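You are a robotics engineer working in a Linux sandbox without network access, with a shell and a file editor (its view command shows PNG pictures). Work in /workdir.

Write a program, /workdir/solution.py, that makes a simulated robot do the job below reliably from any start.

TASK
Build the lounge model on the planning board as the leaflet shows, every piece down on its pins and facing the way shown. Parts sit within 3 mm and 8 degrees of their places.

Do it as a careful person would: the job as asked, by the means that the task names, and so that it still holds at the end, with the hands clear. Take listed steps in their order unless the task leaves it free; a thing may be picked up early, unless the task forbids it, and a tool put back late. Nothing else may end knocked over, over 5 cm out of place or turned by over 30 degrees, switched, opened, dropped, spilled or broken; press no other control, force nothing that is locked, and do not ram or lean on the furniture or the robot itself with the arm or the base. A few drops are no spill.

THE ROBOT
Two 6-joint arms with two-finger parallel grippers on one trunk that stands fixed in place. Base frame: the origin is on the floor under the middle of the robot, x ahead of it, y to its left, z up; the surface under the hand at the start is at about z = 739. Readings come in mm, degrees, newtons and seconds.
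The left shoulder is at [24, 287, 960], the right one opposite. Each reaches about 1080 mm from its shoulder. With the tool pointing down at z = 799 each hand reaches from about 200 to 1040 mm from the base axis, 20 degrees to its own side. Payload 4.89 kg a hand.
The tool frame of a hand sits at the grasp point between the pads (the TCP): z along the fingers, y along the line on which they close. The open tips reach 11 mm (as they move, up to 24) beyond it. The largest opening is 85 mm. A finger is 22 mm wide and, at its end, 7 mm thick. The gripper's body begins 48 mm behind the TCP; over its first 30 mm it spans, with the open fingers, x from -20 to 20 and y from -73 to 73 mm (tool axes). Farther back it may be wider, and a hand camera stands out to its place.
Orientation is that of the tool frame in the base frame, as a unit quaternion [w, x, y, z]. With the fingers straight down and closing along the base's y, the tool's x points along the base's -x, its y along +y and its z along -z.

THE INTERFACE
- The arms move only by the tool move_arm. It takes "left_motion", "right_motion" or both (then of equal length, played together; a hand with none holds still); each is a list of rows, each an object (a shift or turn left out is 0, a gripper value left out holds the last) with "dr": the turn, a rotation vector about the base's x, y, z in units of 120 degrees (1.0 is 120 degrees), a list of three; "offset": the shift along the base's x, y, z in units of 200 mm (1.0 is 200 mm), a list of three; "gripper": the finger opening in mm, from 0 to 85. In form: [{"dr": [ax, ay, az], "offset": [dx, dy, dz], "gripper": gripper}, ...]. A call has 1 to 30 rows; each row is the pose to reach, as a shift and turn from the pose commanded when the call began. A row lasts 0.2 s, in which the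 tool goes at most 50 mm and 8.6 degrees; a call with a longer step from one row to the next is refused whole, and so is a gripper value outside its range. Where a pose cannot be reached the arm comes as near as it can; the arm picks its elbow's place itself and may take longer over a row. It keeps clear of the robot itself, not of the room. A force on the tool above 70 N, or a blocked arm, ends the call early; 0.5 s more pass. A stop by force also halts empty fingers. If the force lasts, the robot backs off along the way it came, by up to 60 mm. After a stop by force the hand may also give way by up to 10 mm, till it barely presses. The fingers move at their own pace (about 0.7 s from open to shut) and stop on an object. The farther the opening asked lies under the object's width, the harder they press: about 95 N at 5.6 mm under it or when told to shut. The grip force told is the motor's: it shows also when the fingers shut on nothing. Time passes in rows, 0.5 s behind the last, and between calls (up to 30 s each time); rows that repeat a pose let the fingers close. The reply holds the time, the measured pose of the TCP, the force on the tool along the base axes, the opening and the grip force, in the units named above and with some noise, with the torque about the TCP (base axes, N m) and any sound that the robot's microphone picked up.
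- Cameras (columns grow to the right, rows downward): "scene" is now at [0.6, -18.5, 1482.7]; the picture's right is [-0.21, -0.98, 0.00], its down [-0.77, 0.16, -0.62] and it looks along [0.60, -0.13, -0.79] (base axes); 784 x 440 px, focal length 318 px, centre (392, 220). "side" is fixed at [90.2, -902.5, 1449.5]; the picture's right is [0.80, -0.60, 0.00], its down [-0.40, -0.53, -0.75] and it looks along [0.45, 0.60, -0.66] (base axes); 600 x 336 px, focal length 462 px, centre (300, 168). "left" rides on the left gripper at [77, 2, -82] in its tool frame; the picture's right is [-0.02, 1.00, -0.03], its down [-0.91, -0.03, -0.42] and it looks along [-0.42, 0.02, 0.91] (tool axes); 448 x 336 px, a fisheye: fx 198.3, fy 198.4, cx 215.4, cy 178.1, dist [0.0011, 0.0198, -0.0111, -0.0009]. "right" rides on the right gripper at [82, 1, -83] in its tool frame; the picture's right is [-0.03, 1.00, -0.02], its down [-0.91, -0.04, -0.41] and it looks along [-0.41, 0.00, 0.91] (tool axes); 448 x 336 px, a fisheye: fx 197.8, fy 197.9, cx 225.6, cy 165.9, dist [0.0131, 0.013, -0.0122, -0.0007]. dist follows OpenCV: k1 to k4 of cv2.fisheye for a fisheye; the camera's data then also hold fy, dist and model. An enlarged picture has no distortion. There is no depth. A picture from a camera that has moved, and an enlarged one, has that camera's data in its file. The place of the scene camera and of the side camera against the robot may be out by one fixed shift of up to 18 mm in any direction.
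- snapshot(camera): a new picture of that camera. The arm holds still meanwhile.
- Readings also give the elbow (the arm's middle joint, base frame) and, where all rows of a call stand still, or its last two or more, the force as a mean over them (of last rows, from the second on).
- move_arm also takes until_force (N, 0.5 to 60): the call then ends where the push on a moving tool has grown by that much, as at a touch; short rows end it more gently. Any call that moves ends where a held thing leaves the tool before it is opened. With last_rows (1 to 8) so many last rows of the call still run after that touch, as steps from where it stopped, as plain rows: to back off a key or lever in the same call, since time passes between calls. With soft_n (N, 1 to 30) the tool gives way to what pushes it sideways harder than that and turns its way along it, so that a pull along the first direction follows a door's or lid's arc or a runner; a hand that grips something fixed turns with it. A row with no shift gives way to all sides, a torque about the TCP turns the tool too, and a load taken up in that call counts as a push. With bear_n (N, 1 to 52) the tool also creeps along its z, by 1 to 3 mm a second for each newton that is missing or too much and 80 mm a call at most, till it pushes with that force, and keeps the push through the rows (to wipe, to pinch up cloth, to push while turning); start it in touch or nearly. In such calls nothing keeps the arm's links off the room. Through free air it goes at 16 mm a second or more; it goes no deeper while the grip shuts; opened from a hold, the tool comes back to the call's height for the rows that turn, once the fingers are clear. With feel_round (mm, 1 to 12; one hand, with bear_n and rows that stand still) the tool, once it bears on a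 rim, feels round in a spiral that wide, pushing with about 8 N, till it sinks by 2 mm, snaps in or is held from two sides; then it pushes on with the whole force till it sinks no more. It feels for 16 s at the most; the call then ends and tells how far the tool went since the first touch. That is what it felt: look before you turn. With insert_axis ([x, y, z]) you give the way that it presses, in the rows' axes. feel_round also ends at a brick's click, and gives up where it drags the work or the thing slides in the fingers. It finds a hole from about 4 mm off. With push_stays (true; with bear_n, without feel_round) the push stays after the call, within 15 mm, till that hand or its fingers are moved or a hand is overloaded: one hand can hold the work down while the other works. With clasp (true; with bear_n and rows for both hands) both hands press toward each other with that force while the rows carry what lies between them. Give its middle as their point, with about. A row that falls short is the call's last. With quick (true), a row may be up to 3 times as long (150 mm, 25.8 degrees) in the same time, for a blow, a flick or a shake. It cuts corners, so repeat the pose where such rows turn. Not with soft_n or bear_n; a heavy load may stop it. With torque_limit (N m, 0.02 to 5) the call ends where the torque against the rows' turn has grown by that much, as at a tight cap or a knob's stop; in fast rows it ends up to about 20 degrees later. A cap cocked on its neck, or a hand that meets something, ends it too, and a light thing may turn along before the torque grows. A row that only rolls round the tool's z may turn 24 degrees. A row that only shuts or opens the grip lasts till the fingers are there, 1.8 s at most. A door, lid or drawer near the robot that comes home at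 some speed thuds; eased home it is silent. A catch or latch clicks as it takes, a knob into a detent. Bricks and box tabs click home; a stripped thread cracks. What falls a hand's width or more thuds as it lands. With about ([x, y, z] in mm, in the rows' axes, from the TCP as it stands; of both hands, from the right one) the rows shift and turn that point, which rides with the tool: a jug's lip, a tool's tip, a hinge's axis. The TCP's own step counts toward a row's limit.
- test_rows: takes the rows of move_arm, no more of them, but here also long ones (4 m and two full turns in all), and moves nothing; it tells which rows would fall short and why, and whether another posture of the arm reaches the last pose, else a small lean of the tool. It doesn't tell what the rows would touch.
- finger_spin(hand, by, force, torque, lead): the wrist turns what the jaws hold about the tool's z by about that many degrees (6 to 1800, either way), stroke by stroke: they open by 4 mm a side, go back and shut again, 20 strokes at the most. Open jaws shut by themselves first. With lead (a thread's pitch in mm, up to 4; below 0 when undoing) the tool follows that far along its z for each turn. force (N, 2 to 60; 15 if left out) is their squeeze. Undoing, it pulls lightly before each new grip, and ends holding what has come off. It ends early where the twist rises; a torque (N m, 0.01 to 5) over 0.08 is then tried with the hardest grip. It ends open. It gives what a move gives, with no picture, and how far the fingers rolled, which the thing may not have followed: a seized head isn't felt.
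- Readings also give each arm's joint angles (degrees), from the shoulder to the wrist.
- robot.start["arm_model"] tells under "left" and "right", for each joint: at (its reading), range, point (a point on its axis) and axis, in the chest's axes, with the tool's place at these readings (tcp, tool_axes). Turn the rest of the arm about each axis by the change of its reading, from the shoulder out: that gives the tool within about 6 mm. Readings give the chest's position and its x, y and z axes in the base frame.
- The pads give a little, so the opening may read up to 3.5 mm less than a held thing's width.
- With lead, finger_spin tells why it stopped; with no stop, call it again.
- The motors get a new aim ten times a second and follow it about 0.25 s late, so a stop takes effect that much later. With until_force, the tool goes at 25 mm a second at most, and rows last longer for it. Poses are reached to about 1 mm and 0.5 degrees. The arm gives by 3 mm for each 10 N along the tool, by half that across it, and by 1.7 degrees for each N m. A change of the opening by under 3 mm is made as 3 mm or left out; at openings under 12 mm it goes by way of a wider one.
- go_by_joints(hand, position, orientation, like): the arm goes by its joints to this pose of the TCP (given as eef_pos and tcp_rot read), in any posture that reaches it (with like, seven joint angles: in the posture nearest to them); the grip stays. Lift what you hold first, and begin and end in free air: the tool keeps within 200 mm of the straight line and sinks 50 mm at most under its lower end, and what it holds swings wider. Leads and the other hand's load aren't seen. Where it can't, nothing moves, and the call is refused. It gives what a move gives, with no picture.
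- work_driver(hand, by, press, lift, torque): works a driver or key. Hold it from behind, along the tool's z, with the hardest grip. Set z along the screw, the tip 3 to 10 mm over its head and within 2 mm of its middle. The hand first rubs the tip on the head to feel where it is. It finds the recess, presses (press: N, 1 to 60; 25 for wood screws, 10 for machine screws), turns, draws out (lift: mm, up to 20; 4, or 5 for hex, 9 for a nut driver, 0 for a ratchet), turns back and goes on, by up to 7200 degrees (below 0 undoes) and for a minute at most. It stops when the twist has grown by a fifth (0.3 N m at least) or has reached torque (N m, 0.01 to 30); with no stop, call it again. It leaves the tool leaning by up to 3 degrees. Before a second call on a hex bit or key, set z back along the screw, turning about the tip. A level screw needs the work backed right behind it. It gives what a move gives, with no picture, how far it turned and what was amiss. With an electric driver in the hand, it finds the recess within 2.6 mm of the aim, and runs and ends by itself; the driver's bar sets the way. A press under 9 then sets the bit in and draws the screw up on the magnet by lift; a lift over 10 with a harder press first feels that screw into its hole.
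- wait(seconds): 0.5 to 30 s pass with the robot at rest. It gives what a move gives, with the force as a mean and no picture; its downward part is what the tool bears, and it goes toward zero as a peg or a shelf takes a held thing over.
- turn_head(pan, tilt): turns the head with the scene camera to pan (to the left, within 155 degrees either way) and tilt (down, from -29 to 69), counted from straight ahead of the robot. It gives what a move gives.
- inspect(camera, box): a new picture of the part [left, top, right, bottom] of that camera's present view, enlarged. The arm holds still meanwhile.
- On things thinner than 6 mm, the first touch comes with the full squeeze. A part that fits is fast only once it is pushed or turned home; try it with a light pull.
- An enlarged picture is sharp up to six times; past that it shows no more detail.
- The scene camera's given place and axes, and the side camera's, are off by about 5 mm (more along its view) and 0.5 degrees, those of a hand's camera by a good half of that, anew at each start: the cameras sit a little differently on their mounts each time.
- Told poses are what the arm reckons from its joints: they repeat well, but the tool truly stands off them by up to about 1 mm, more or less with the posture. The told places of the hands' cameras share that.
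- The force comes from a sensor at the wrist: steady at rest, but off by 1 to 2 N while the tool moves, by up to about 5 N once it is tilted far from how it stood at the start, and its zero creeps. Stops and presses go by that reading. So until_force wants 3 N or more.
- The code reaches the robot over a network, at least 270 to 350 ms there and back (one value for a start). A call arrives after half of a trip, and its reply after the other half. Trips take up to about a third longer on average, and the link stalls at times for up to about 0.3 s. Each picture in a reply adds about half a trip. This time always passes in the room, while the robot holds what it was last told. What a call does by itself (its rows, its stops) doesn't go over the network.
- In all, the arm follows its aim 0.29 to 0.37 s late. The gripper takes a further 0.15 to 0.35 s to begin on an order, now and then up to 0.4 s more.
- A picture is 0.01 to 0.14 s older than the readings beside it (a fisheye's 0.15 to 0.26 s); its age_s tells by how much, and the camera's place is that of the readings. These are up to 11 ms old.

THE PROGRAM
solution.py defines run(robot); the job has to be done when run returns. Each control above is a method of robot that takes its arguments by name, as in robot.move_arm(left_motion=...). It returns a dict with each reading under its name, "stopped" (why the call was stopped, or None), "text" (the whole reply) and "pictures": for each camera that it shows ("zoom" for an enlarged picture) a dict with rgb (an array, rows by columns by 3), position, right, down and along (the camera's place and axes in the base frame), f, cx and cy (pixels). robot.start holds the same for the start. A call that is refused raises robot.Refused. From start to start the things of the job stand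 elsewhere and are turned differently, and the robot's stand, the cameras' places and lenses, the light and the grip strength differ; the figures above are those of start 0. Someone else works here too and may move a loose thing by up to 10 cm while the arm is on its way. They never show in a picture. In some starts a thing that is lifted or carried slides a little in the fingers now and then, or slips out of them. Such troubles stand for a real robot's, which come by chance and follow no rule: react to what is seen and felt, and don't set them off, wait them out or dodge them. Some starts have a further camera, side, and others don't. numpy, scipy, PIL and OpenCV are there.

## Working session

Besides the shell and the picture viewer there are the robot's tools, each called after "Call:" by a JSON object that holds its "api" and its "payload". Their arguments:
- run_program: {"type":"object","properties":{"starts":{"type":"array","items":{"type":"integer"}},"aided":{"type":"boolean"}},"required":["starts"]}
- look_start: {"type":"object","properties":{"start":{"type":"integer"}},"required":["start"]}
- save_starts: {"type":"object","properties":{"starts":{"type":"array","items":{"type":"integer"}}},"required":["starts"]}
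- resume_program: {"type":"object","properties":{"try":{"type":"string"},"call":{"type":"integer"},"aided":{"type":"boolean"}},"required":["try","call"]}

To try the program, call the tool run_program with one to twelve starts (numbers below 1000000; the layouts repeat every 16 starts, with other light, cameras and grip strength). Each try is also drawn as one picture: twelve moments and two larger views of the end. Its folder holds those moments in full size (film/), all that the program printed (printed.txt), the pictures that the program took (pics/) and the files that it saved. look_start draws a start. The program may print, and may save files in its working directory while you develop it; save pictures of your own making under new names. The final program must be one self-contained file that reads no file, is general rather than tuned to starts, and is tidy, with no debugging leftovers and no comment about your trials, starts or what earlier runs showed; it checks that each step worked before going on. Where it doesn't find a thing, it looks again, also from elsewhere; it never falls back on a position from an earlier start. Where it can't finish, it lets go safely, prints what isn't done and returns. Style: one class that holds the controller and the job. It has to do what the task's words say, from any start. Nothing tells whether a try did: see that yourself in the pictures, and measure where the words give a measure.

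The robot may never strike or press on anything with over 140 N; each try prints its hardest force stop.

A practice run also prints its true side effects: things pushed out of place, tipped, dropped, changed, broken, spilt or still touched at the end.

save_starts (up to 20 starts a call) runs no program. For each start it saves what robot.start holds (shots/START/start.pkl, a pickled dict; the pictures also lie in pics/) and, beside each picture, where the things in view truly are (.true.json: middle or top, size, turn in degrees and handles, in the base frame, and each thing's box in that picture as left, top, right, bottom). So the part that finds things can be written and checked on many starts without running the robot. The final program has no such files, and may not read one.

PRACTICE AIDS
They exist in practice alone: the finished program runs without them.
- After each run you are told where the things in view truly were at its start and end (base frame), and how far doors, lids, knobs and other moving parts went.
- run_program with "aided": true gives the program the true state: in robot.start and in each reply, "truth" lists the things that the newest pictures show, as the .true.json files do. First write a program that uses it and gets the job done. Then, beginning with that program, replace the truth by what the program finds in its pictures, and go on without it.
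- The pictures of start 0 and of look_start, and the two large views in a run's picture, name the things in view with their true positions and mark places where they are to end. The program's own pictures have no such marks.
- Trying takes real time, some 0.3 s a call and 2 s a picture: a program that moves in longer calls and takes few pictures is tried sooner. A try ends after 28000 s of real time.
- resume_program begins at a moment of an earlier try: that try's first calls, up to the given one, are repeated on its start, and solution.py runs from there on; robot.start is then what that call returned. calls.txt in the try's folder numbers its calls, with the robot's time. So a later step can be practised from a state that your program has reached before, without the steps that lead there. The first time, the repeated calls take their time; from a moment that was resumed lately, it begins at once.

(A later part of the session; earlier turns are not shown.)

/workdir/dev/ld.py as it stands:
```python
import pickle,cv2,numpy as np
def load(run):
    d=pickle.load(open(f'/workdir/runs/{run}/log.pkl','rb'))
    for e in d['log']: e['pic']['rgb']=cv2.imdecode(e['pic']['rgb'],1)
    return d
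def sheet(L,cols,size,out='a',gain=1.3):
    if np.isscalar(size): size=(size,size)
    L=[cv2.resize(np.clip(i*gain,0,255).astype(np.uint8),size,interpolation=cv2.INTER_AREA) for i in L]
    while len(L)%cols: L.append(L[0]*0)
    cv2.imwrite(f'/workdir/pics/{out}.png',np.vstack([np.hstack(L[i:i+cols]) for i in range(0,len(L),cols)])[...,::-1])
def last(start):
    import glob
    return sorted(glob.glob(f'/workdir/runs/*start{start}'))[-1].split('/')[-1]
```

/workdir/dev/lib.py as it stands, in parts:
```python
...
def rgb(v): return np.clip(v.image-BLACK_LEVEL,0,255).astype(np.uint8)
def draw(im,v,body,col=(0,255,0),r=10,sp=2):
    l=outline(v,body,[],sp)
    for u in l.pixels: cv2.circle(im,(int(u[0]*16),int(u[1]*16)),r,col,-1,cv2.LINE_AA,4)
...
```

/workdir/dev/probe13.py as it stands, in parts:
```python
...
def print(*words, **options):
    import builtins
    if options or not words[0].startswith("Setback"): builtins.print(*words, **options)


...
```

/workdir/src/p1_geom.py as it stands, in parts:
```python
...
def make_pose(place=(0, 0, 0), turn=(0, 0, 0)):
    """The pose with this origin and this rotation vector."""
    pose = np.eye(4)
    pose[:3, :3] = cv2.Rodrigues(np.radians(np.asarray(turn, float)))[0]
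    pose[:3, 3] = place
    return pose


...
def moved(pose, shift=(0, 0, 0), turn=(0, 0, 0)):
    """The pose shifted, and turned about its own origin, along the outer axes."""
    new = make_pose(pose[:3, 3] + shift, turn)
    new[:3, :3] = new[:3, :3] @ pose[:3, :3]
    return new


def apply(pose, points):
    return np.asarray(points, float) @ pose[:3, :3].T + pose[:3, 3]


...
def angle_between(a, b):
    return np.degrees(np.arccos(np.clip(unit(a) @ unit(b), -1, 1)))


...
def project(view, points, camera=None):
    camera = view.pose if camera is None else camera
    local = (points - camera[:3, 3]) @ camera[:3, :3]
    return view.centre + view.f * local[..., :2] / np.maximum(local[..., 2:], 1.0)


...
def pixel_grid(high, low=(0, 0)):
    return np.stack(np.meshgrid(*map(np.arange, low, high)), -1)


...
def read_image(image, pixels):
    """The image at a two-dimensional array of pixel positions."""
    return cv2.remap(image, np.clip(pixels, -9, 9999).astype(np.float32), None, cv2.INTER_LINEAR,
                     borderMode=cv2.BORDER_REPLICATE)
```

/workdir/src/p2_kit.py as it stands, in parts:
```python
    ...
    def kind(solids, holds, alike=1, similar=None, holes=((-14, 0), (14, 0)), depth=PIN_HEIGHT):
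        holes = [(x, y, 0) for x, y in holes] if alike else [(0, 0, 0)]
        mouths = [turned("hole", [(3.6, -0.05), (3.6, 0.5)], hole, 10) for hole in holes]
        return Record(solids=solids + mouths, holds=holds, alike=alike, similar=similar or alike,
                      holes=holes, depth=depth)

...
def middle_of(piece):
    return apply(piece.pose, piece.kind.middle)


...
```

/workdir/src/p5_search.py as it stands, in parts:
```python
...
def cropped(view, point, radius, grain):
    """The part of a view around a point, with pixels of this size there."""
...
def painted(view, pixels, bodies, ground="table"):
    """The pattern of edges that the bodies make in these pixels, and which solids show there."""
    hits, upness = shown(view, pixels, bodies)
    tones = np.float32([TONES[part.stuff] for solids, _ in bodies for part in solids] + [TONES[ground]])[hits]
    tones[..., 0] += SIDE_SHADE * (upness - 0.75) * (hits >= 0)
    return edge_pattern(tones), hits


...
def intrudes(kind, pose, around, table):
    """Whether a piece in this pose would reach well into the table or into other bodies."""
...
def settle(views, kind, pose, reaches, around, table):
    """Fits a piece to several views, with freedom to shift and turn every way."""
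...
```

View /workdir/pics/a.png

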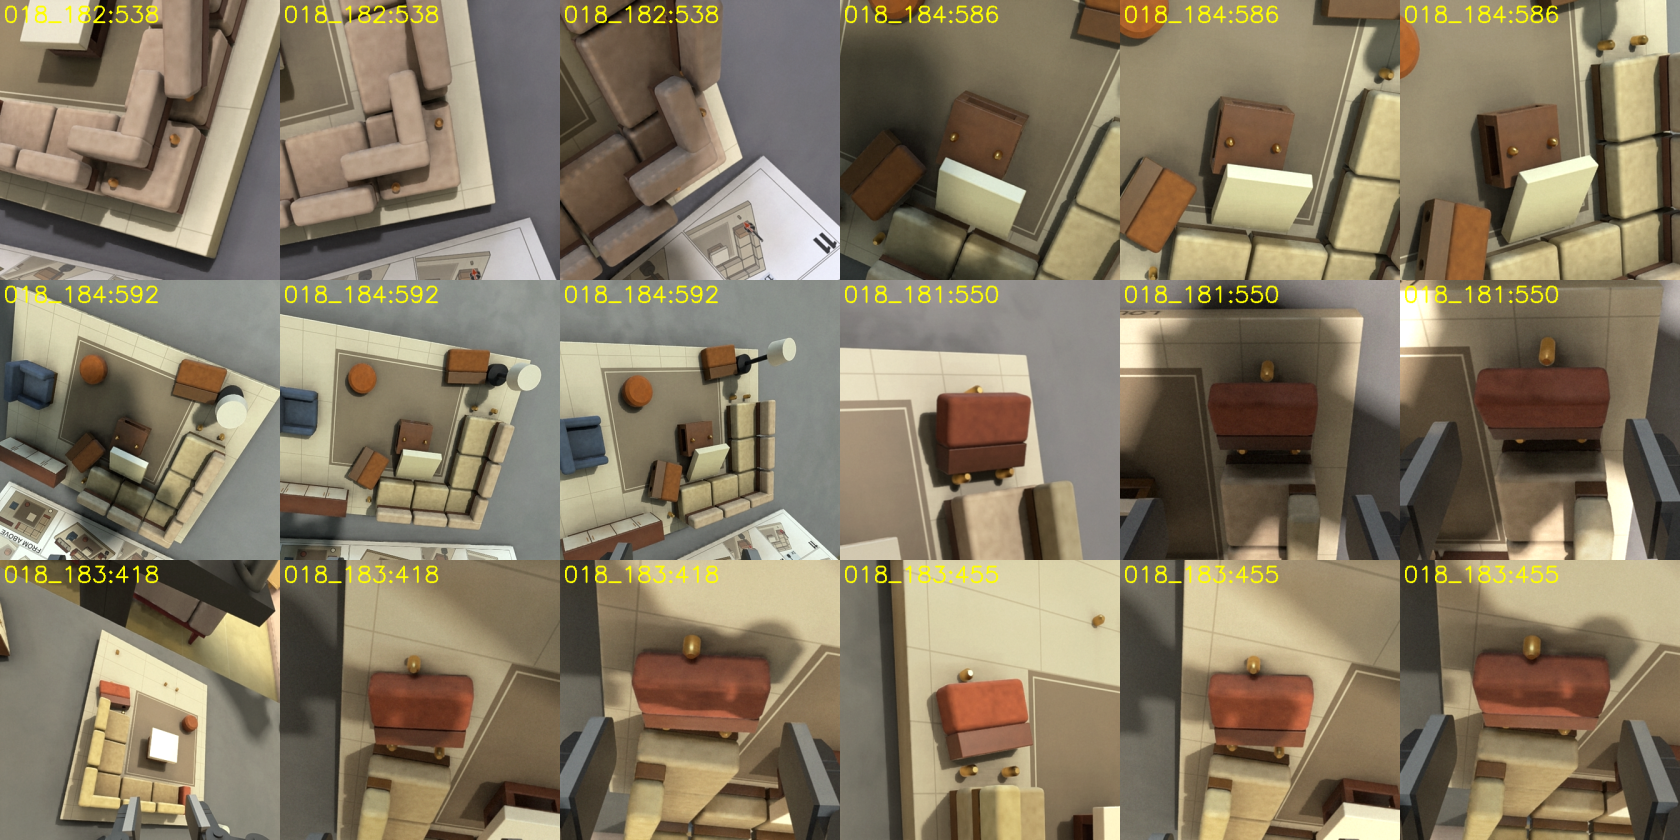

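```bash
cd /workdir/dev; export OMP_NUM_THREADS=1 OPENBLAS_NUM_THREADS=1; cat ../src/p1_geom.py | sed -n 1,197p
```

```text
"""Builds the lounge model on its planning board, in the order of the leaflet.

Lengths are in mm and angles in degrees. A pose is a 4 x 4 matrix. Every thing is
described as a few convex solids, which serve for finding it in pictures and for
keeping the hands clear of it.
"""
import itertools
from collections import Counter
from types import SimpleNamespace as Record

import cv2
import numpy as np
from scipy import ndimage
from scipy.spatial import ConvexHull, KDTree
from scipy.spatial.transform import Rotation

# ------------------------------------------------------------------------- geometry

X, Y, Z = np.eye(3)
TABLE_MIDDLE = np.array([680.0, 0.0, 740.0])  # roughly where the robot has its work before it


def unit(v):
    v = np.asarray(v, float)
    return v / np.maximum(np.linalg.norm(v, axis=-1, keepdims=True), 1e-9)


def make_pose(place=(0, 0, 0), turn=(0, 0, 0)):
    """The pose with this origin and this rotation vector."""
    pose = np.eye(4)
    pose[:3, :3] = cv2.Rodrigues(np.radians(np.asarray(turn, float)))[0]
    pose[:3, 3] = place
    return pose


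def turn_between(first, second):
    """The rotation vector that takes the first pose's axes to the second's."""
    return Rotation.from_matrix(second[:3, :3] @ first[:3, :3].T).as_rotvec(degrees=True)


def moved(pose, shift=(0, 0, 0), turn=(0, 0, 0)):
    """The pose shifted, and turned about its own origin, along the outer axes."""
    new = make_pose(pose[:3, 3] + shift, turn)
    new[:3, :3] = new[:3, :3] @ pose[:3, :3]
    return new


def apply(pose, points):
    return np.asarray(points, float) @ pose[:3, :3].T + pose[:3, 3]


def heading(pose):
    return np.degrees(np.arctan2(pose[1, 0], pose[0, 0]))


def scale_of(pose):
    return np.linalg.norm(pose[:3, 0])


def angle_between(a, b):
    return np.degrees(np.arccos(np.clip(unit(a) @ unit(b), -1, 1)))


def solid(stuff, points):
    """The convex hull of the points, made of the named stuff."""
    points = np.asarray(points, float)
    hull = ConvexHull(points)
    points = points[hull.vertices]
    middle = (points.min(0) + points.max(0)) / 2
    return Record(stuff=stuff, points=points, planes=np.unique(hull.equations.round(5), axis=0),
                  middle=middle, radius=np.linalg.norm(points - middle, axis=1).max())


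def block(stuff, xs, ys, zs, rounding=0.0):
    """A box between these limits, with rounded edges."""
    spans = [(low + rounding, high - rounding) for low, high in (xs, ys, zs)]
    corners = np.array(list(itertools.product(*spans)), float)
    if rounding:
        a, b = np.radians(np.mgrid[0:360:30, -90:91:30].reshape(2, -1))
        ball = np.stack([np.cos(a) * np.cos(b), np.sin(a) * np.cos(b), np.sin(b)], 1)
        corners = np.unique((corners[:, None] + rounding * ball).reshape(-1, 3).round(6), axis=0)
    return solid(stuff, corners)


def turned(stuff, profile, at=(0, 0, 0), sides=20):
    """An upright round solid; the profile lists (radius, height)."""
    angles = (np.arange(sides) + 0.5) * 2 * np.pi / sides
    rings = [(r * np.cos(a), r * np.sin(a), z) for r, z in profile for a in angles]
    return solid(stuff, np.array(rings) + at)


def skin_of(solids, spacing=4.0):
    """Points all over the faces of the solids that are more than a coat of paint."""
    skin = []
    for part in solids:
        half = np.ptp(part.points, axis=0) / 2
        if half.min() < 0.5:
            continue
        box = np.stack(np.meshgrid(*[np.linspace(-h, h, int(2 * h / spacing) + 2) for h in half]), -1)
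        box = box[np.isclose(np.abs(box), half).any(-1)]
        room = -(part.planes[:, :3] @ part.middle + part.planes[:, 3])
        skin.append(part.middle + box / (box @ part.planes[:, :3].T / room).max(1, keepdims=True))
    return np.concatenate(skin)


def first_hits(origin, rays, bodies):
    """For each ray the number of the first solid that it meets, counted through all bodies, or -1,
    and how much the face there looks upward. A body is a pair of a list of solids and a pose."""
    depth, upness = np.full(len(rays), np.inf), np.ones(len(rays))
    hits = np.full(len(rays), -1)
    numbers = itertools.count()
    rays = unit(rays)
    for solids, pose in bodies:
        back = np.linalg.inv(pose)
        start, ways = apply(back, origin), rays @ back[:3, :3].T
        for part, number in zip(solids, numbers):
            gap = part.middle - start
            near = np.flatnonzero(gap @ gap - (ways @ gap * scale_of(pose)) ** 2 < part.radius ** 2)
            if not len(near):
                continue
            rate = (ways[near] @ part.planes[:, :3].T + 1e-12).astype(np.float32)
            cut = -(part.planes[:, :3] @ start + part.planes[:, 3]).astype(np.float32) / rate
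            entries = cut * (rate < 0)
            face = entries.argmax(1)
            enter = entries[np.arange(len(near)), face]
            met = (enter < np.where(rate > 0, cut, np.inf).min(1)) & (enter < depth[near])
            depth[near[met]] = enter[met]
            hits[near[met]] = number
            upness[near[met]] = part.planes[face[met], :3] @ pose[2, :3]
    return hits, upness


# -------------------------------------------------------------------------- pictures

# Tones are the logarithms of brightness, of red over green and of green over blue, so a step
# in tone does not depend on the light.
TO_TONES = np.array([[1 / 3, 2, 0], [1 / 3, -2, 2], [1 / 3, 0, -2]], np.float32)
BLACK_LEVEL = 14


def make_view(picture):
    """A picture with its camera: told is the camera's pose as given, pose as corrected.
    Screens are bodies that stand in the way."""
    told = np.eye(4)
    told[:3] = np.array([picture[k] for k in ("right", "down", "along", "position")], float).T
    told[:3, :3] = Rotation.from_matrix(told[:3, :3]).as_matrix()
    image = np.asarray(picture["rgb"], np.float32) + BLACK_LEVEL
    return Record(image=image, told=told, pose=told, f=picture["f"], screens=[],
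                  centre=np.array([picture["cx"], picture["cy"]]) - 0.5,
                  size=np.array(image.shape[1::-1]))


def project(view, points, camera=None):
    camera = view.pose if camera is None else camera
    local = (points - camera[:3, 3]) @ camera[:3, :3]
    return view.centre + view.f * local[..., :2] / np.maximum(local[..., 2:], 1.0)


def rays_through(view, pixels):
    flat = (np.asarray(pixels, float) - view.centre) / view.f
    return np.concatenate([flat, np.ones_like(flat[..., :1])], -1) @ view.pose[:3, :3].T


def on_level(view, pixels, height):
    """The points at this height that the pixels show."""
    rays = rays_through(view, pixels)
    return view.pose[:3, 3] + rays * (height - view.pose[2, 3]) / np.minimum(rays[..., 2:], -0.01)


def shown(view, pixels, bodies):
    """The results of first_hits for an array of pixels."""
    rays = rays_through(view, pixels.reshape(-1, 2))
    return [result.reshape(pixels.shape[:-1]) for result in first_hits(view.pose[:3, 3], rays, bodies)]


def pixel_grid(high, low=(0, 0)):
    return np.stack(np.meshgrid(*map(np.arange, low, high)), -1)


def tones_of(image):
    return np.log(image) @ TO_TONES


def in_picture(view, pixels, margin=2):
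    return ((pixels >= margin) & (pixels <= view.size - 1 - margin)).all(-1)


def pixel_size(view, point):
    return max((point - view.pose[:3, 3]) @ view.pose[:3, 2], 20.0) / view.f


def read_image(image, pixels):
    """The image at a two-dimensional array of pixel positions."""
    return cv2.remap(image, np.clip(pixels, -9, 9999).astype(np.float32), None, cv2.INTER_LINEAR,
                     borderMode=cv2.BORDER_REPLICATE)
```

```bash
cd /workdir/dev; cat ../src/p3_edges.py; cat ../src/p7_plan.py
```

```text
# ---------------------------------------------------------------- fitting by outlines

CLEAR_STEP = 0.3  # a step in tone of this size counts as a full edge


def outline(view, body, around, spacing):
    """Points on the visible outlines of a body's solids, each with its outward normal in
    the picture and the step in tone expected there."""
    solids, pose = body
    points, normals, owners = [], [], []
    for number, part in enumerate(solids):
        pixels = project(view, apply(pose, part.points))
        ring = cv2.convexHull(pixels.astype(np.float32), returnPoints=False)[:, 0]
        sides = part.points[np.roll(ring, -1)] - part.points[ring]
        steps = pixels[np.roll(ring, -1)] - pixels[ring]
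        lengths = np.linalg.norm(steps, axis=1) * pixel_size(view, apply(pose, part.middle))
        ends = np.r_[0, np.cumsum(np.minimum(lengths, np.linalg.norm(sides, axis=1)) + 1e-6)]
        count = max(int(ends[-1] / spacing), 8)
        along = np.interp((np.arange(count) + 0.5) / count * ends[-1], ends, np.arange(len(ends)))
        side = along.astype(int)
        points.append(part.points[ring][side] + sides[side] * (along - side)[:, None])
        normals.append(unit(steps[side][:, ::-1] * [1, -1]))
        owners.append(np.full(count, number))
    points, normals, owners = map(np.concatenate, (points, normals, owners))
    pixels = project(view, apply(pose, points))
    bodies = [body, *around, *view.screens]
    stuffs = np.array([part.stuff for parts, _ in bodies for part in parts] + ["table"])
    aside = normals * max(1.2, 0.6 / pixel_size(view, pose[:3, 3]))
    inner, outer = shown(view, np.array([pixels - aside, pixels + aside]), bodies)[0]
    edged = ((stuffs[outer] != stuffs[owners]) | (outer >= len(solids))) & ((inner == owners) | (inner >= len(solids)))
    keep = edged & (inner == owners) & (stuffs[outer] != "hand") & in_picture(view, pixels)
    tones = np.array([TONES.get(stuff, (np.nan,) * 3) for stuff in stuffs])
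    return Record(view=view, points=points[keep], pixels=pixels[keep], normals=normals[keep],
                  expected=np.nan_to_num(tones[inner] - tones[outer])[keep],
                  seen=keep.sum() / max(edged.sum(), 1), grain=pixel_size(view, pose[:3, 3]))


def scan_edges(line, reach):
    """Adds to an outline how strong an edge lies at each offset along its normals."""
    blur = np.clip(0.08 * reach / line.grain, 1.0, 3.0)
    half = int(reach / line.grain + 2 * blur + 4)
    line.offsets = np.arange(-half, half + 1)
    if not len(line.points):
        line.strength = np.zeros((0, len(line.offsets)))
        return line
    across = line.pixels[:, None] + line.normals[:, None] * line.offsets[:, None]
    along = (line.normals[:, ::-1] * [1, -1])[:, None]
    colours = np.mean([read_image(line.view.image, across + k * along) for k in (-1.5, 0, 1.5)], 0)
    slopes = ndimage.gaussian_filter1d(colours, blur, axis=1, order=1, mode="nearest")
    levels = ndimage.gaussian_filter1d(colours, 4 * blur, axis=1, mode="nearest")
    steps = -3.2 * blur * slopes / levels @ TO_TONES
    size = np.linalg.norm(steps, axis=2)
    fitting = np.einsum("nkc,nc->nk", steps, unit(line.expected))
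    known = np.linalg.norm(line.expected, axis=1, keepdims=True) > 0.35
    line.strength = np.where(known, np.maximum(1.3 * fitting - 0.3 * size, 0), size)
    return line


def pick_edges(line, reach):
    """Adds to an outline the edge that each point most likely belongs to, with a weight."""
    strength = scan_edges(line, reach).strength
    before, here, after = strength[:, :-2], strength[:, 1:-1], strength[:, 2:]
    nearness = np.exp(-0.5 * (line.offsets[1:-1] / max(0.7 * reach / line.grain, 1.5)) ** 2)
    peaks = here * nearness * ((here >= before) & (here > after))
    best = np.arange(len(peaks)), peaks.argmax(1)
    bend = np.maximum(2 * here[best] - before[best] - after[best], 1e-6)
    fraction = np.clip((after[best] - before[best]) / (2 * bend), -1, 1)
    line.targets = line.pixels + line.normals * (line.offsets[best[1] + 1] + fraction)[:, None]
    line.weights = np.clip((peaks[best] - 0.04) / (CLEAR_STEP - 0.1), 0, 1)
    return line


def edge_gaps(line, pose, camera=None):
    """How far, in pixels, the outline at this pose lies from its edges."""
    pixels = project(line.view, apply(pose, line.points), camera)
    return ((pixels - line.targets) * line.normals).sum(1)


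def close_gaps(gaps, lines, reach, values, leeway):
    """Adjusts the values so that gaps(values), one array for each outline, become small.
    Stray edges count little, and each value is drawn to zero according to its leeway."""
    weights = np.concatenate([line.weights for line in lines])
    scatter = np.concatenate([np.full(len(line.weights), max(0.7, 0.15 * reach / line.grain))
                              for line in lines])
    errors = np.concatenate(gaps(values)) / scatter
    slopes = np.stack([(np.concatenate(gaps(values + 0.01 * step)) / scatter - errors) / 0.01
                       for step in np.eye(len(values))], 1)
    pull = np.asarray(leeway, float) ** -2
    change = np.zeros(len(values))
    for slack in (6, 4, 3, 2, 1.5, 1, 1, 1):
        weighted = slopes.T * weights / (1 + ((errors + slopes @ change) / slack) ** 2)
        change = -np.linalg.solve(weighted @ slopes + np.diag(pull), weighted @ errors + pull * values)
    return values + change


def edge_support(line, pose):
    """For each point of the outline, from 0 to 1, how well an edge bears it out."""
    return line.weights * (np.abs(edge_gaps(line, pose)) < max(1.2, 0.6 / line.grain))


ON_TABLE = (20, 20, 0, 0, 0, 20)  # leeway of a thing that can only slide and turn where it stands


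def fit_pose(views, solids, pose, reaches, leeway=ON_TABLE, around=(), spacing=2.0, axes=np.eye(3)):
    """Moves a body till its outline lies on the edges in the views, looking for them within each
    of the reaches in turn. Leeway tells how far it may shift along and turn about the axes."""
    free = np.flatnonzero(leeway)

    def posed(values):
        change = np.zeros(6)
        change[free] = values
        return moved(pose, axes @ change[:3], axes @ change[3:])

    values = np.zeros(len(free))
    for reach in reaches:
        lines = [pick_edges(outline(view, (solids, posed(values)), around, spacing), reach) for view in views]
        values = close_gaps(lambda v: [edge_gaps(line, posed(v)) for line in lines], lines, reach,
                            values, np.take(leeway, free))
    support = np.concatenate([edge_support(line, posed(values)) for line in lines])
    return Record(pose=posed(values), support=support.sum() / max(len(support), 8),
                  seen=max(line.seen for line in lines))


def sweep_pose(view, solids, pose, ranges, around=(), spacing=2.0, axes=np.eye(3)):
    """The best match of a body's outline among all shifts along and turns about the axes that
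    the six ranges list."""
    trials = np.array(list(itertools.product(*map(np.atleast_1d, ranges))), float)
    line = scan_edges(outline(view, (solids, pose), around, spacing), 1.5 * np.abs(trials).max())
    if not len(line.points):
        return pose
    line.targets = line.pixels
    rates = np.array([edge_gaps(line, moved(pose, axes @ step[:3], axes @ step[3:])) for step in np.eye(6)])
    columns = np.clip(np.rint(trials @ rates).astype(int) - line.offsets[0], 0, len(line.offsets) - 1)
    scores = np.tanh(line.strength / CLEAR_STEP)[np.arange(len(line.points)), columns].sum(1)
    change = trials[scores.argmax()]
    return moved(pose, axes @ change[:3], axes @ change[3:])


# -------------------------------------------------------------------------- planning

REGRIP_COST = 5
MOST_CANT = 10
AMPLE_CONTACT = 350  # square mm between a pad and the piece
THING_MARGIN, ROOM_MARGIN = 20, 35  # kept from the kit and from all else


def grasps_of(kind):
    """The ways of holding a piece: the tool's pose in the piece's frame, the width between the
    fingers, and a cost that grows as the pads get less hold."""
    grasps = []
    for middle, half, axes in kind.holds:
        for axis, sign, lean in itertools.product(axes, (1, -1), range(0, 360, 15)):
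            closing = np.eye(3)["xyz".index(axis)]
            width = 2 * half @ closing
            face = np.stack(np.meshgrid(*[[0] if c else np.arange(0.5 - h, h) for c, h in zip(closing, half)]), -1)
            way = make_pose(turn=lean * closing)[:3, :3] @ (X if axis == "z" else -Z)
            frame = make_pose(middle)
            frame[:3, :3] = np.array([cross(sign * closing, way), sign * closing, way]).T
            face, skin = face.reshape(-1, 3) @ frame[:3, :3], (kind.skin - middle) @ frame[:3, :3]
            beside, between = skin[np.abs(skin[:, 1]) > width / 2 + 1.5], skin[np.abs(skin[:, 0]) < 23]
            for bite in range(-8, 13, 2):
                contact = min(np.sum((np.abs(face[:, 0]) < 11) & (face[:, 2] < bite)), AMPLE_CONTACT)
                tool = make_pose((bite - tip_reach(width)) * Z)
                clear_of_palm = between[:, 2].min() > tool[2, 3] - 44
                if contact > 40 and clear_of_palm and hand_clearance(beside, tool, width, 5) > 3:
                    grasps.append(Record(pose=frame @ tool, width=width, contact=contact,
                                         lever=np.linalg.norm((middle - kind.balance)[:2])))
                if contact == AMPLE_CONTACT:
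                    break
    most = max(grasp.contact for grasp in grasps)
    for grasp in grasps:
        grasp.cost = 2.5 * np.log(most / grasp.contact) + (grasp.lever / 25) ** 2
    return grasps


def shortfall(value, wanted):
    return max(1 - value / wanted, 0) ** 2


def within(points, place, distance):
    return points[np.linalg.norm((points - place)[:, :2], axis=1) < distance]


def table_clearance(tool, opening, table):
    """The gap between the hand and the table."""
    boxes = hand_boxes(opening, FINGER_PLAY)
    upward = tool[2, :3] * (1, -np.sign(tool[2, 1]), 1)
    return tool[2, 3] + (boxes * upward[:, None]).min(2).sum(1).min() - table


def holding_costs(arms, grasps, pose, scene):
    """For each arm and grasp, how awkward it is to hold a piece in this pose; infinite where it
    cannot be done. The scene gives the table's level, points on the things and on the room, and
    the arms and tool poses with which it has gone wrong before."""
    costs = np.full((len(arms), len(grasps)), np.inf)
    things = within(scene.things, pose[:3, 3], 170)
    tall = scene.things[scene.things[:, 2] > scene.table + 40][::5]
    mishaps = [(arm, tool) for arm, tool in scene.mishaps if np.linalg.norm((tool - pose)[:2, 3]) < 80]
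    for column, grasp in enumerate(grasps):
        tool = pose @ grasp.pose
        if tool[2, 2] > -0.48 or (gap := table_clearance(tool, grasp.width, scene.table)) < 1.5:
            continue
        if (gap := min(2 * gap, hand_clearance(things, tool, grasp.width, 6))) < 1:
            continue
        repeats = sum(abs(tried[:3, 1] @ tool[:3, 1]) * (tried[:3, 2] @ tool[:3, 2]) > 0.92 for _, tried in mishaps)
        for row, arm in enumerate(arms):
            reaching = canted(arm, tool)
            cant, spare = angle_between(tool[:3, 2], reaching[:3, 2]), reach_to_spare(arm, reaching)
            if spare >= 0 and cant < MOST_CANT:
                room = link_clearance(tall, arm, reaching, ROOM_MARGIN)
                room = arm_clearance(scene.room, arm, reaching, grasp.width, room)
                costs[row, column] = ((angle_between(tool[:3, 2], -Z) / 28) ** 2 + (cant / 2) ** 2
                                      + 4 * shortfall(gap - cant / 3, 6) + 12 * shortfall(room, ROOM_MARGIN)
                                      + shortfall(spare, 25) + (roll_of(arm, tool) / 250) ** 2
                                      + 2 * repeats + sum(other is arm for other, _ in mishaps))
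    return costs


def plan_carry(arms, grasps, starts, goals, stops, scene):
    """The first leg of the easiest way to bring a piece from where it lies, given as all its same
    poses, to one of the goals; it may be set down at stops to change the grip or the hand."""
    def costs_at(poses):
        return np.array([holding_costs(arms, grasps, pose, scene) for pose in poses])

    holding = np.array([grasp.cost for grasp in grasps])
    taking, leaving = costs_at(starts) + holding, costs_at(goals)
    least = taking.min() + leaving.min()
    if stops and (taking.min(0) + leaving.min(0)).min() > least + REGRIP_COST:
        at_goals, at_stops = leaving, costs_at(stops)
        for _ in range(3):
            onward = (at_stops + holding + leaving.min(0)).min((1, 2), keepdims=True) + REGRIP_COST
            leaving = np.concatenate([at_goals, at_stops + onward])
    total = taking.min(0) + leaving.min(0)
    arm, grasp = np.unravel_index(total.argmin(), total.shape)
    end = leaving[:, arm, grasp].argmin()
    return Record(cost=total.min(), least=least, arm=arms[arm], grasp=grasps[grasp],
                  start=starts[taking[:, arm, grasp].argmin()], end=[*goals, *stops][end], last=end < len(goals))


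def plan_drag(arms, piece, scene):
    """A carry that slides a piece toward open space, with the shut fingers set on top of it."""
    skin = apply(piece.pose, piece.kind.skin)
    top = skin[(skin[:, 2] - 0.3 * np.linalg.norm((skin - middle_of(piece))[:, :2], axis=1)).argmax()]
    fingers = np.linalg.inv(piece.pose) @ make_pose(top + tip_reach(0) * Z, 180 * Y)
    touches = [Record(pose=fingers @ make_pose(turn=turn * Z), width=0, cost=0) for turn in range(0, 360, 10)]
    obstacles = np.r_[scene.things, scene.room]
    obstacles = KDTree(obstacles[obstacles[:, 2] > skin[:, 2].min() + 3])

    def openness(shift):
        return sum(np.sqrt(min(obstacles.query(skin + share * shift)[0].min(), 20)) for share in (0.25, 0.5, 0.75, 1))

    shift = max((apply(make_pose(turn=turn * Z), 25 * X) for turn in range(0, 360, 15)), key=openness)
    return plan_carry(arms, touches, [piece.pose], [moved(piece.pose, shift)], [], scene)


def plan_route(arm, start, end, opening, scene):
    """Stops on a way through free air: the lowest that keeps the arm and its load clear."""
    things = scene.things[scene.things[:, 2] > scene.table + 8][::3]

    def margins(tool):
        near = within(things, tool[:3, 3], 200)
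        gap = hand_clearance(near, tool, opening, THING_MARGIN)
        if arm.held:
            gap = box_distances(apply(np.linalg.inv(tool @ arm.grip), near), arm.held.kind.box).min(initial=gap)
        return np.array([gap, arm_clearance(scene.room, arm, tool, opening, ROOM_MARGIN), reach_to_spare(arm, tool)])

    def wanted(tool):
        """Less than the full margins will do only close to an end that has less."""
        eased = [margin + 0.3 * np.linalg.norm((tool - pose)[:2, 3]) for pose, margin in ends]
        return np.min([(THING_MARGIN, ROOM_MARGIN, 0), *eased], 0) - 3

    def lifted(tool, height, pull):
        homeward = unit((arm.home - tool[:3, 3]) * (1, 1, 0))
        return moved(tool, max(scene.table + height - tool[2, 3], 0) * Z + pull * homeward)

    ends, routes = [(start, margins(start)), (end, margins(end))], []
    for height, pull in itertools.product((0, 110, 150, 220, 320, 440), (0, 70, 180)):
        stops = [lifted(start, height, pull), lifted(end, height, pull), end]
        poses = [pose for a, b in zip([start, *stops], stops) for pose in glide(arm, a, b, 20)]
        routes.append((np.max([wanted(pose) - margins(pose) for pose in poses]), stops))
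        if routes[-1][0] <= 0:
            break
    note("route", len(routes), min(route[0] for route in routes), np.argmin([route[0] for route in routes]))
    return min(routes, key=lambda route: route[0])[1]
```

```bash
cd /workdir/dev; export OMP_NUM_THREADS=1 OPENBLAS_NUM_THREADS=1; cat > h2.py <<'E'
from lib import *
def likeness_map(crop, kind, pose, around=(), ground="table"):
    pixels = project(crop, apply(pose, kind.points))
    low, high = pixels.min(0).astype(int) - 3, pixels.max(0).astype(int) + 5
    if (high - low > crop.size).any():
        return np.zeros((1,1),np.float32), low
    pattern, hits = painted(crop, pixel_grid(high, low), [(kind.solids, pose), *around], ground)
    covered = cv2.dilate(np.float32((hits >= 0) & (hits < len(kind.solids))), np.ones((3, 3)), iterations=2)
    pattern *= covered[..., None]
    product = sum(cv2.matchTemplate(seen, drawn, cv2.TM_CCORR) for seen, drawn in zip(crop.edges, pattern))
    energy = cv2.matchTemplate((crop.edges ** 2).sum((0, 3)), covered, cv2.TM_CCORR)
    return 2 * product / (energy + (pattern ** 2).sum() + 1), low

def sightings(views, kind, spot, radius, known, table, count=12, lean=True, grounds=("table","board"), supp=1.0):
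    centre = np.r_[spot[:2], table + 45]
    middles = centre + np.mgrid[-radius:radius:3, -radius:radius:3, -39:45:3].reshape(3, -1).T
    crops = [cropped(view, centre, 1.3 * kind.radius + radius + 30, np.clip(kind.radius / 20, 1.4, 2.2)) for view in views]
    shifts = []
    for crop in crops:
        pattern, _ = painted(crop, pixel_grid(crop.size), known)
        crop.edges *= 1 - supp*np.minimum(np.linalg.norm(pattern, axis=(0, 3)), 1)[..., None]
        shifts.append(np.float32(project(crop, middles) - project(crop, centre)).reshape(-1, 28, 2))
    found = []
    leans = [0*X, 30*X, -30*X, 30*Y, -30*Y] if lean else [0*X]
    for rest, l, turn in itertools.product(kind.rests, leans, range(0, 360, 15)):
        pose = make_pose(centre, turn * Z) @ make_pose(turn=l) @ moved(rest, -apply(rest, kind.middle))
        total = 0
        for crop, shift in zip(crops, shifts):
            maps = [likeness_map(crop, kind, pose, ground=g) for g in grounds]
            total = total + read_image(cv2.dilate(np.max([m[0] for m in maps], 0), None), shift + np.float32(maps[0][1])).ravel()
        found.append((total.max() / 3, moved(pose, middles[total.argmax()] - centre)))
    return sorted(found, key=lambda g: -g[0])[:count]
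if __name__=='__main__':
    S=[]
    for n in ('182_538','184_586'):
        views,lost,spot,radius,around,table,res=pickle.load(open(f'/tmp/H_{n}.pkl','rb'))
        for kw in (dict(lean=False),dict(lean=False,supp=0.5),dict(lean=True)):
            t=time.process_time(); G=sightings(views,lost.kind,spot,radius,around,table,**kw); t=time.process_time()-t
            F=[settle(views,lost.kind,p,(7,4,2),around,table) for _,p in G]
            print(n,kw,'%.1fs'%t,' '.join('%.2f>%.2f'%(g[0],f.quality) for g,f in zip(G,F)))
            b=max(F,key=lambda f:f.quality); print('   ',middle_of(b)-table*Z,angle_between(b.pose[:3,2],Z))
        for v in views:
            im=rgb(v).copy(); draw(im,v,(b.kind.solids,b.pose),r=14); S.append(im)
    sheet(S,3,400,gain=1)
E
python3 h2.py; cat /tmp/mk1.log /tmp/mk2.log | grep done
```

```text
182_538 {'lean': False} 4.0s 0.37>-0.89 0.36>0.58 0.34>0.21 0.33>-0.64 0.33>-0.68 0.32>-0.84 0.31>-0.72 0.31>-0.87 0.31>-0.95 0.31>-1.00 0.31>-0.77 0.31>0.25
    [697.47  55.65  62.86] 0.5078524157858185
182_538 {'lean': False, 'supp': 0.5} 3.9s 0.41>-0.89 0.40>-0.63 0.39>-0.75 0.37>-0.64 0.37>-0.68 0.34>-0.99 0.34>-0.82 0.34>-0.90 0.34>-0.66 0.34>-0.83 0.33>-0.76 0.33>-0.69
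    [718.74  71.71  41.69] 9.514256541179597
182_538 {'lean': True} 20.3s 0.38>-0.74 0.38>-0.71 0.37>-0.89 0.36>0.58 0.36>-0.87 0.35>-0.75 0.35>0.35 0.34>-0.86 0.34>-0.84 0.34>-0.68 0.34>0.21 0.34>-0.77
    [697.47  55.65  62.86] 0.5078524157858185
184_586 {'lean': False} 3.6s 0.26>0.28 0.26>0.28 0.26>0.28 0.26>0.28 0.26>0.23 0.26>0.23 0.26>0.23 0.26>0.23 0.25>-0.91 0.25>-0.90 0.25>0.21 0.25>0.21
    [877.78   5.44  45.91] 4.904460642423065
184_586 {'lean': False, 'supp': 0.5} 3.8s 0.30>-0.72 0.30>-0.71 0.30>-0.72 0.30>-0.72 0.29>0.40 0.29>0.40 0.29>-0.75 0.29>-0.75 0.27>0.10 0.27>0.12 0.27>0.11 0.27>-0.77
    [858.67   5.90  64.92] 90.12962055638586
184_586 {'lean': True} 17.6s 0.40>-0.47 0.40>-0.47 0.40>-0.47 0.40>-0.47 0.38>-0.81 0.38>-0.81 0.37>-0.47 0.37>-0.47 0.37>-0.47 0.37>-0.47 0.36>-0.76 0.36>-0.75
    [873.35   7.15  34.74] 20.39522043850807
182 done 609
178 done 810
184 done 682
179 done 748
```

View /workdir/pics/a.png

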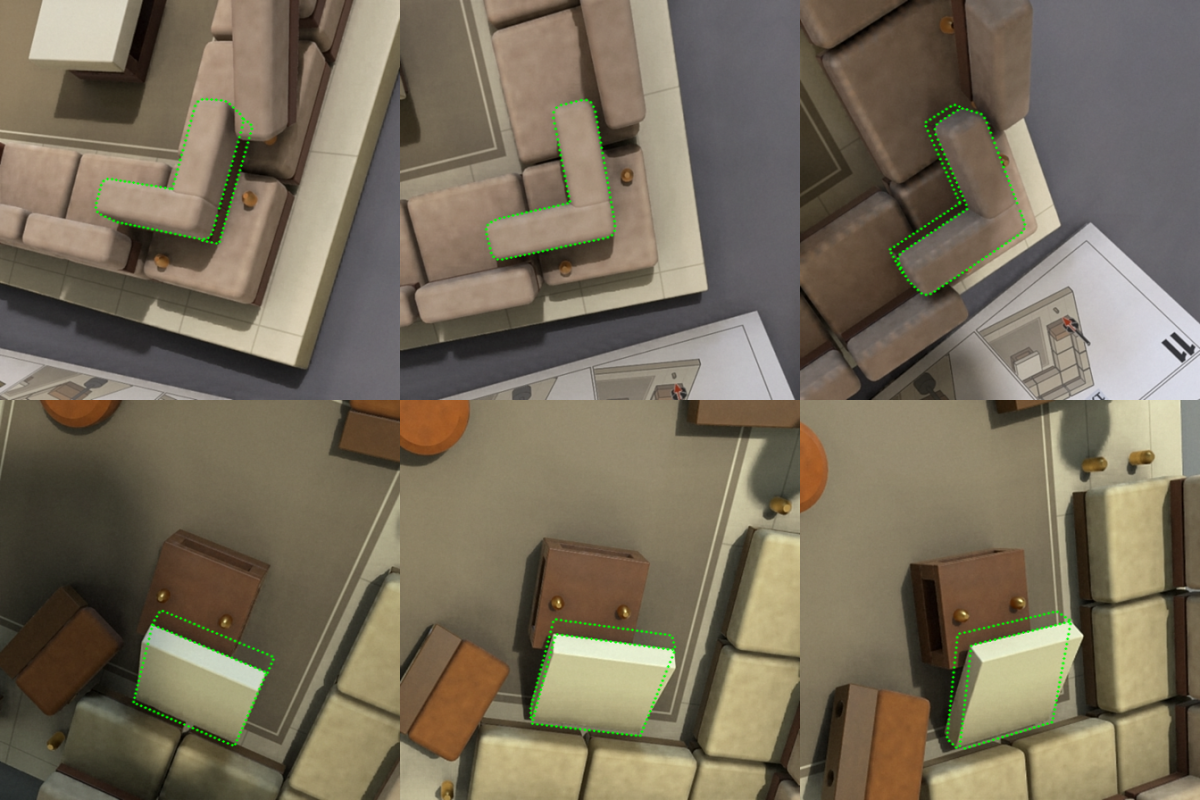

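```bash
cd /workdir/dev; export OMP_NUM_THREADS=1 OPENBLAS_NUM_THREADS=1; python3 - <<'E'
from h2 import *
S=[]
for n in ('182_538','184_586','184_592','182_544'):
    views,lost,spot,radius,around,table,res=pickle.load(open(f'/tmp/H_{n}.pkl','rb'))
    for kw in (dict(lean=False),dict(lean=True),dict(lean=True,grounds=("table",))):
        t=time.process_time(); G=sightings(views,lost.kind,spot,radius,around,table,count=10000,**kw); t=time.process_time()-t
        G=list({round(float(s),3):(s,p) for s,p in G}.values())
        G=list(itertools.islice((g for g in G if not intrudes(lost.kind,g[1],around,table)),8))
        F=[settle(views,lost.kind,p,(7,4,2),around,table) for _,p in G]
        print(n,kw,'%.1fs'%t,' '.join('%.2f>%.2f'%(g[0],f.quality) for g,f in zip(G,F)))
        b=max(F,key=lambda f:f.quality); print('   ',middle_of(b)-table*Z,angle_between(b.pose[:3,2],Z))
E
cat /tmp/mk1.log /tmp/mk2.log | grep done
```

```text
182_538 {'lean': False} 4.4s 0.36>0.58 0.34>0.21 0.31>-0.82 0.30>0.21 0.29>0.23 0.29>0.24 0.26>-0.78 0.26>0.19
    [697.47  55.65  62.86] 0.5078524157858185
182_538 {'lean': True} 22.3s 0.36>0.58 0.35>0.35 0.34>0.21 0.31>0.19 0.31>0.25 0.31>-0.81 0.30>0.20 0.30>0.23
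    [697.47  55.65  62.86] 0.5078524157858185
182_538 {'lean': True, 'grounds': ('table',)} 12.0s 0.32>0.58 0.32>0.35 0.30>0.27 0.29>0.21 0.29>0.24 0.29>0.19 0.27>0.24 0.27>-0.74
    [697.47  55.65  62.86] 0.5078524157858185
184_586 {'lean': False} 3.7s 0.26>0.28 0.26>0.23 0.25>0.21 0.25>0.12 0.25>0.19 0.24>0.12 0.24>0.10 0.24>0.12
    [877.78   5.44  45.91] 4.904460642423065
184_586 {'lean': True} 17.9s 0.40>-0.47 0.37>-0.47 0.35>-0.52 0.32>-0.52 0.32>-0.53 0.31>-0.53 0.28>0.23 0.28>0.22
    [863.47  12.43  82.77] 124.51115564003847
184_586 {'lean': True, 'grounds': ('table',)} 9.2s 0.31>-0.46 0.29>-0.47 0.27>0.62 0.27>-0.52 0.27>-0.80 0.27>0.27 0.26>0.18 0.26>-0.52
    [875.09   7.00  37.73] 34.05259320651233
184_592 {'lean': False} 8.2s 0.35>0.37 0.33>-0.68 0.32>0.31 0.32>0.35 0.31>-0.77 0.31>0.36 0.31>-0.72 0.31>0.33
    [878.19   7.60  41.29] 4.991196285919691
184_592 {'lean': True} 39.4s 0.38>0.21 0.36>0.13 0.35>0.25 0.35>0.37 0.33>-0.51 0.33>-0.68 0.32>0.22 0.32>0.31
    [878.19   7.60  41.29] 4.991196285919691
184_592 {'lean': True, 'grounds': ('table',)} 21.6s 0.34>-0.79 0.31>0.24 0.31>-0.72 0.30>-0.81 0.28>0.18 0.28>0.29 0.27>-0.84 0.26>0.26
    [877.20   6.21  45.17] 164.9199760099205
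182_544 {'lean': False} 9.5s 0.41>0.65 0.35>0.17 0.35>0.23 0.34>0.29 0.33>0.65 0.33>0.17 0.32>0.17 0.32>0.21
    [697.46  55.63  63.18] 0.3176960744455256
182_544 {'lean': True} 46.0s 0.41>0.65 0.37>0.15 0.36>0.59 0.35>0.17 0.35>-0.77 0.35>0.29 0.35>0.18 0.34>0.26
    [697.46  55.63  63.18] 0.3176960744455256
182_544 {'lean': True, 'grounds': ('table',)} 24.1s 0.39>0.65 0.35>0.64 0.33>0.65 0.32>0.18 0.32>0.18 0.31>0.12 0.31>0.18 0.31>0.18
    [697.44  55.62  63.26] 0.5501994781847067
182 done 609
178 done 810
180 done 544
184 done 682
179 done 748
181 done 829
```

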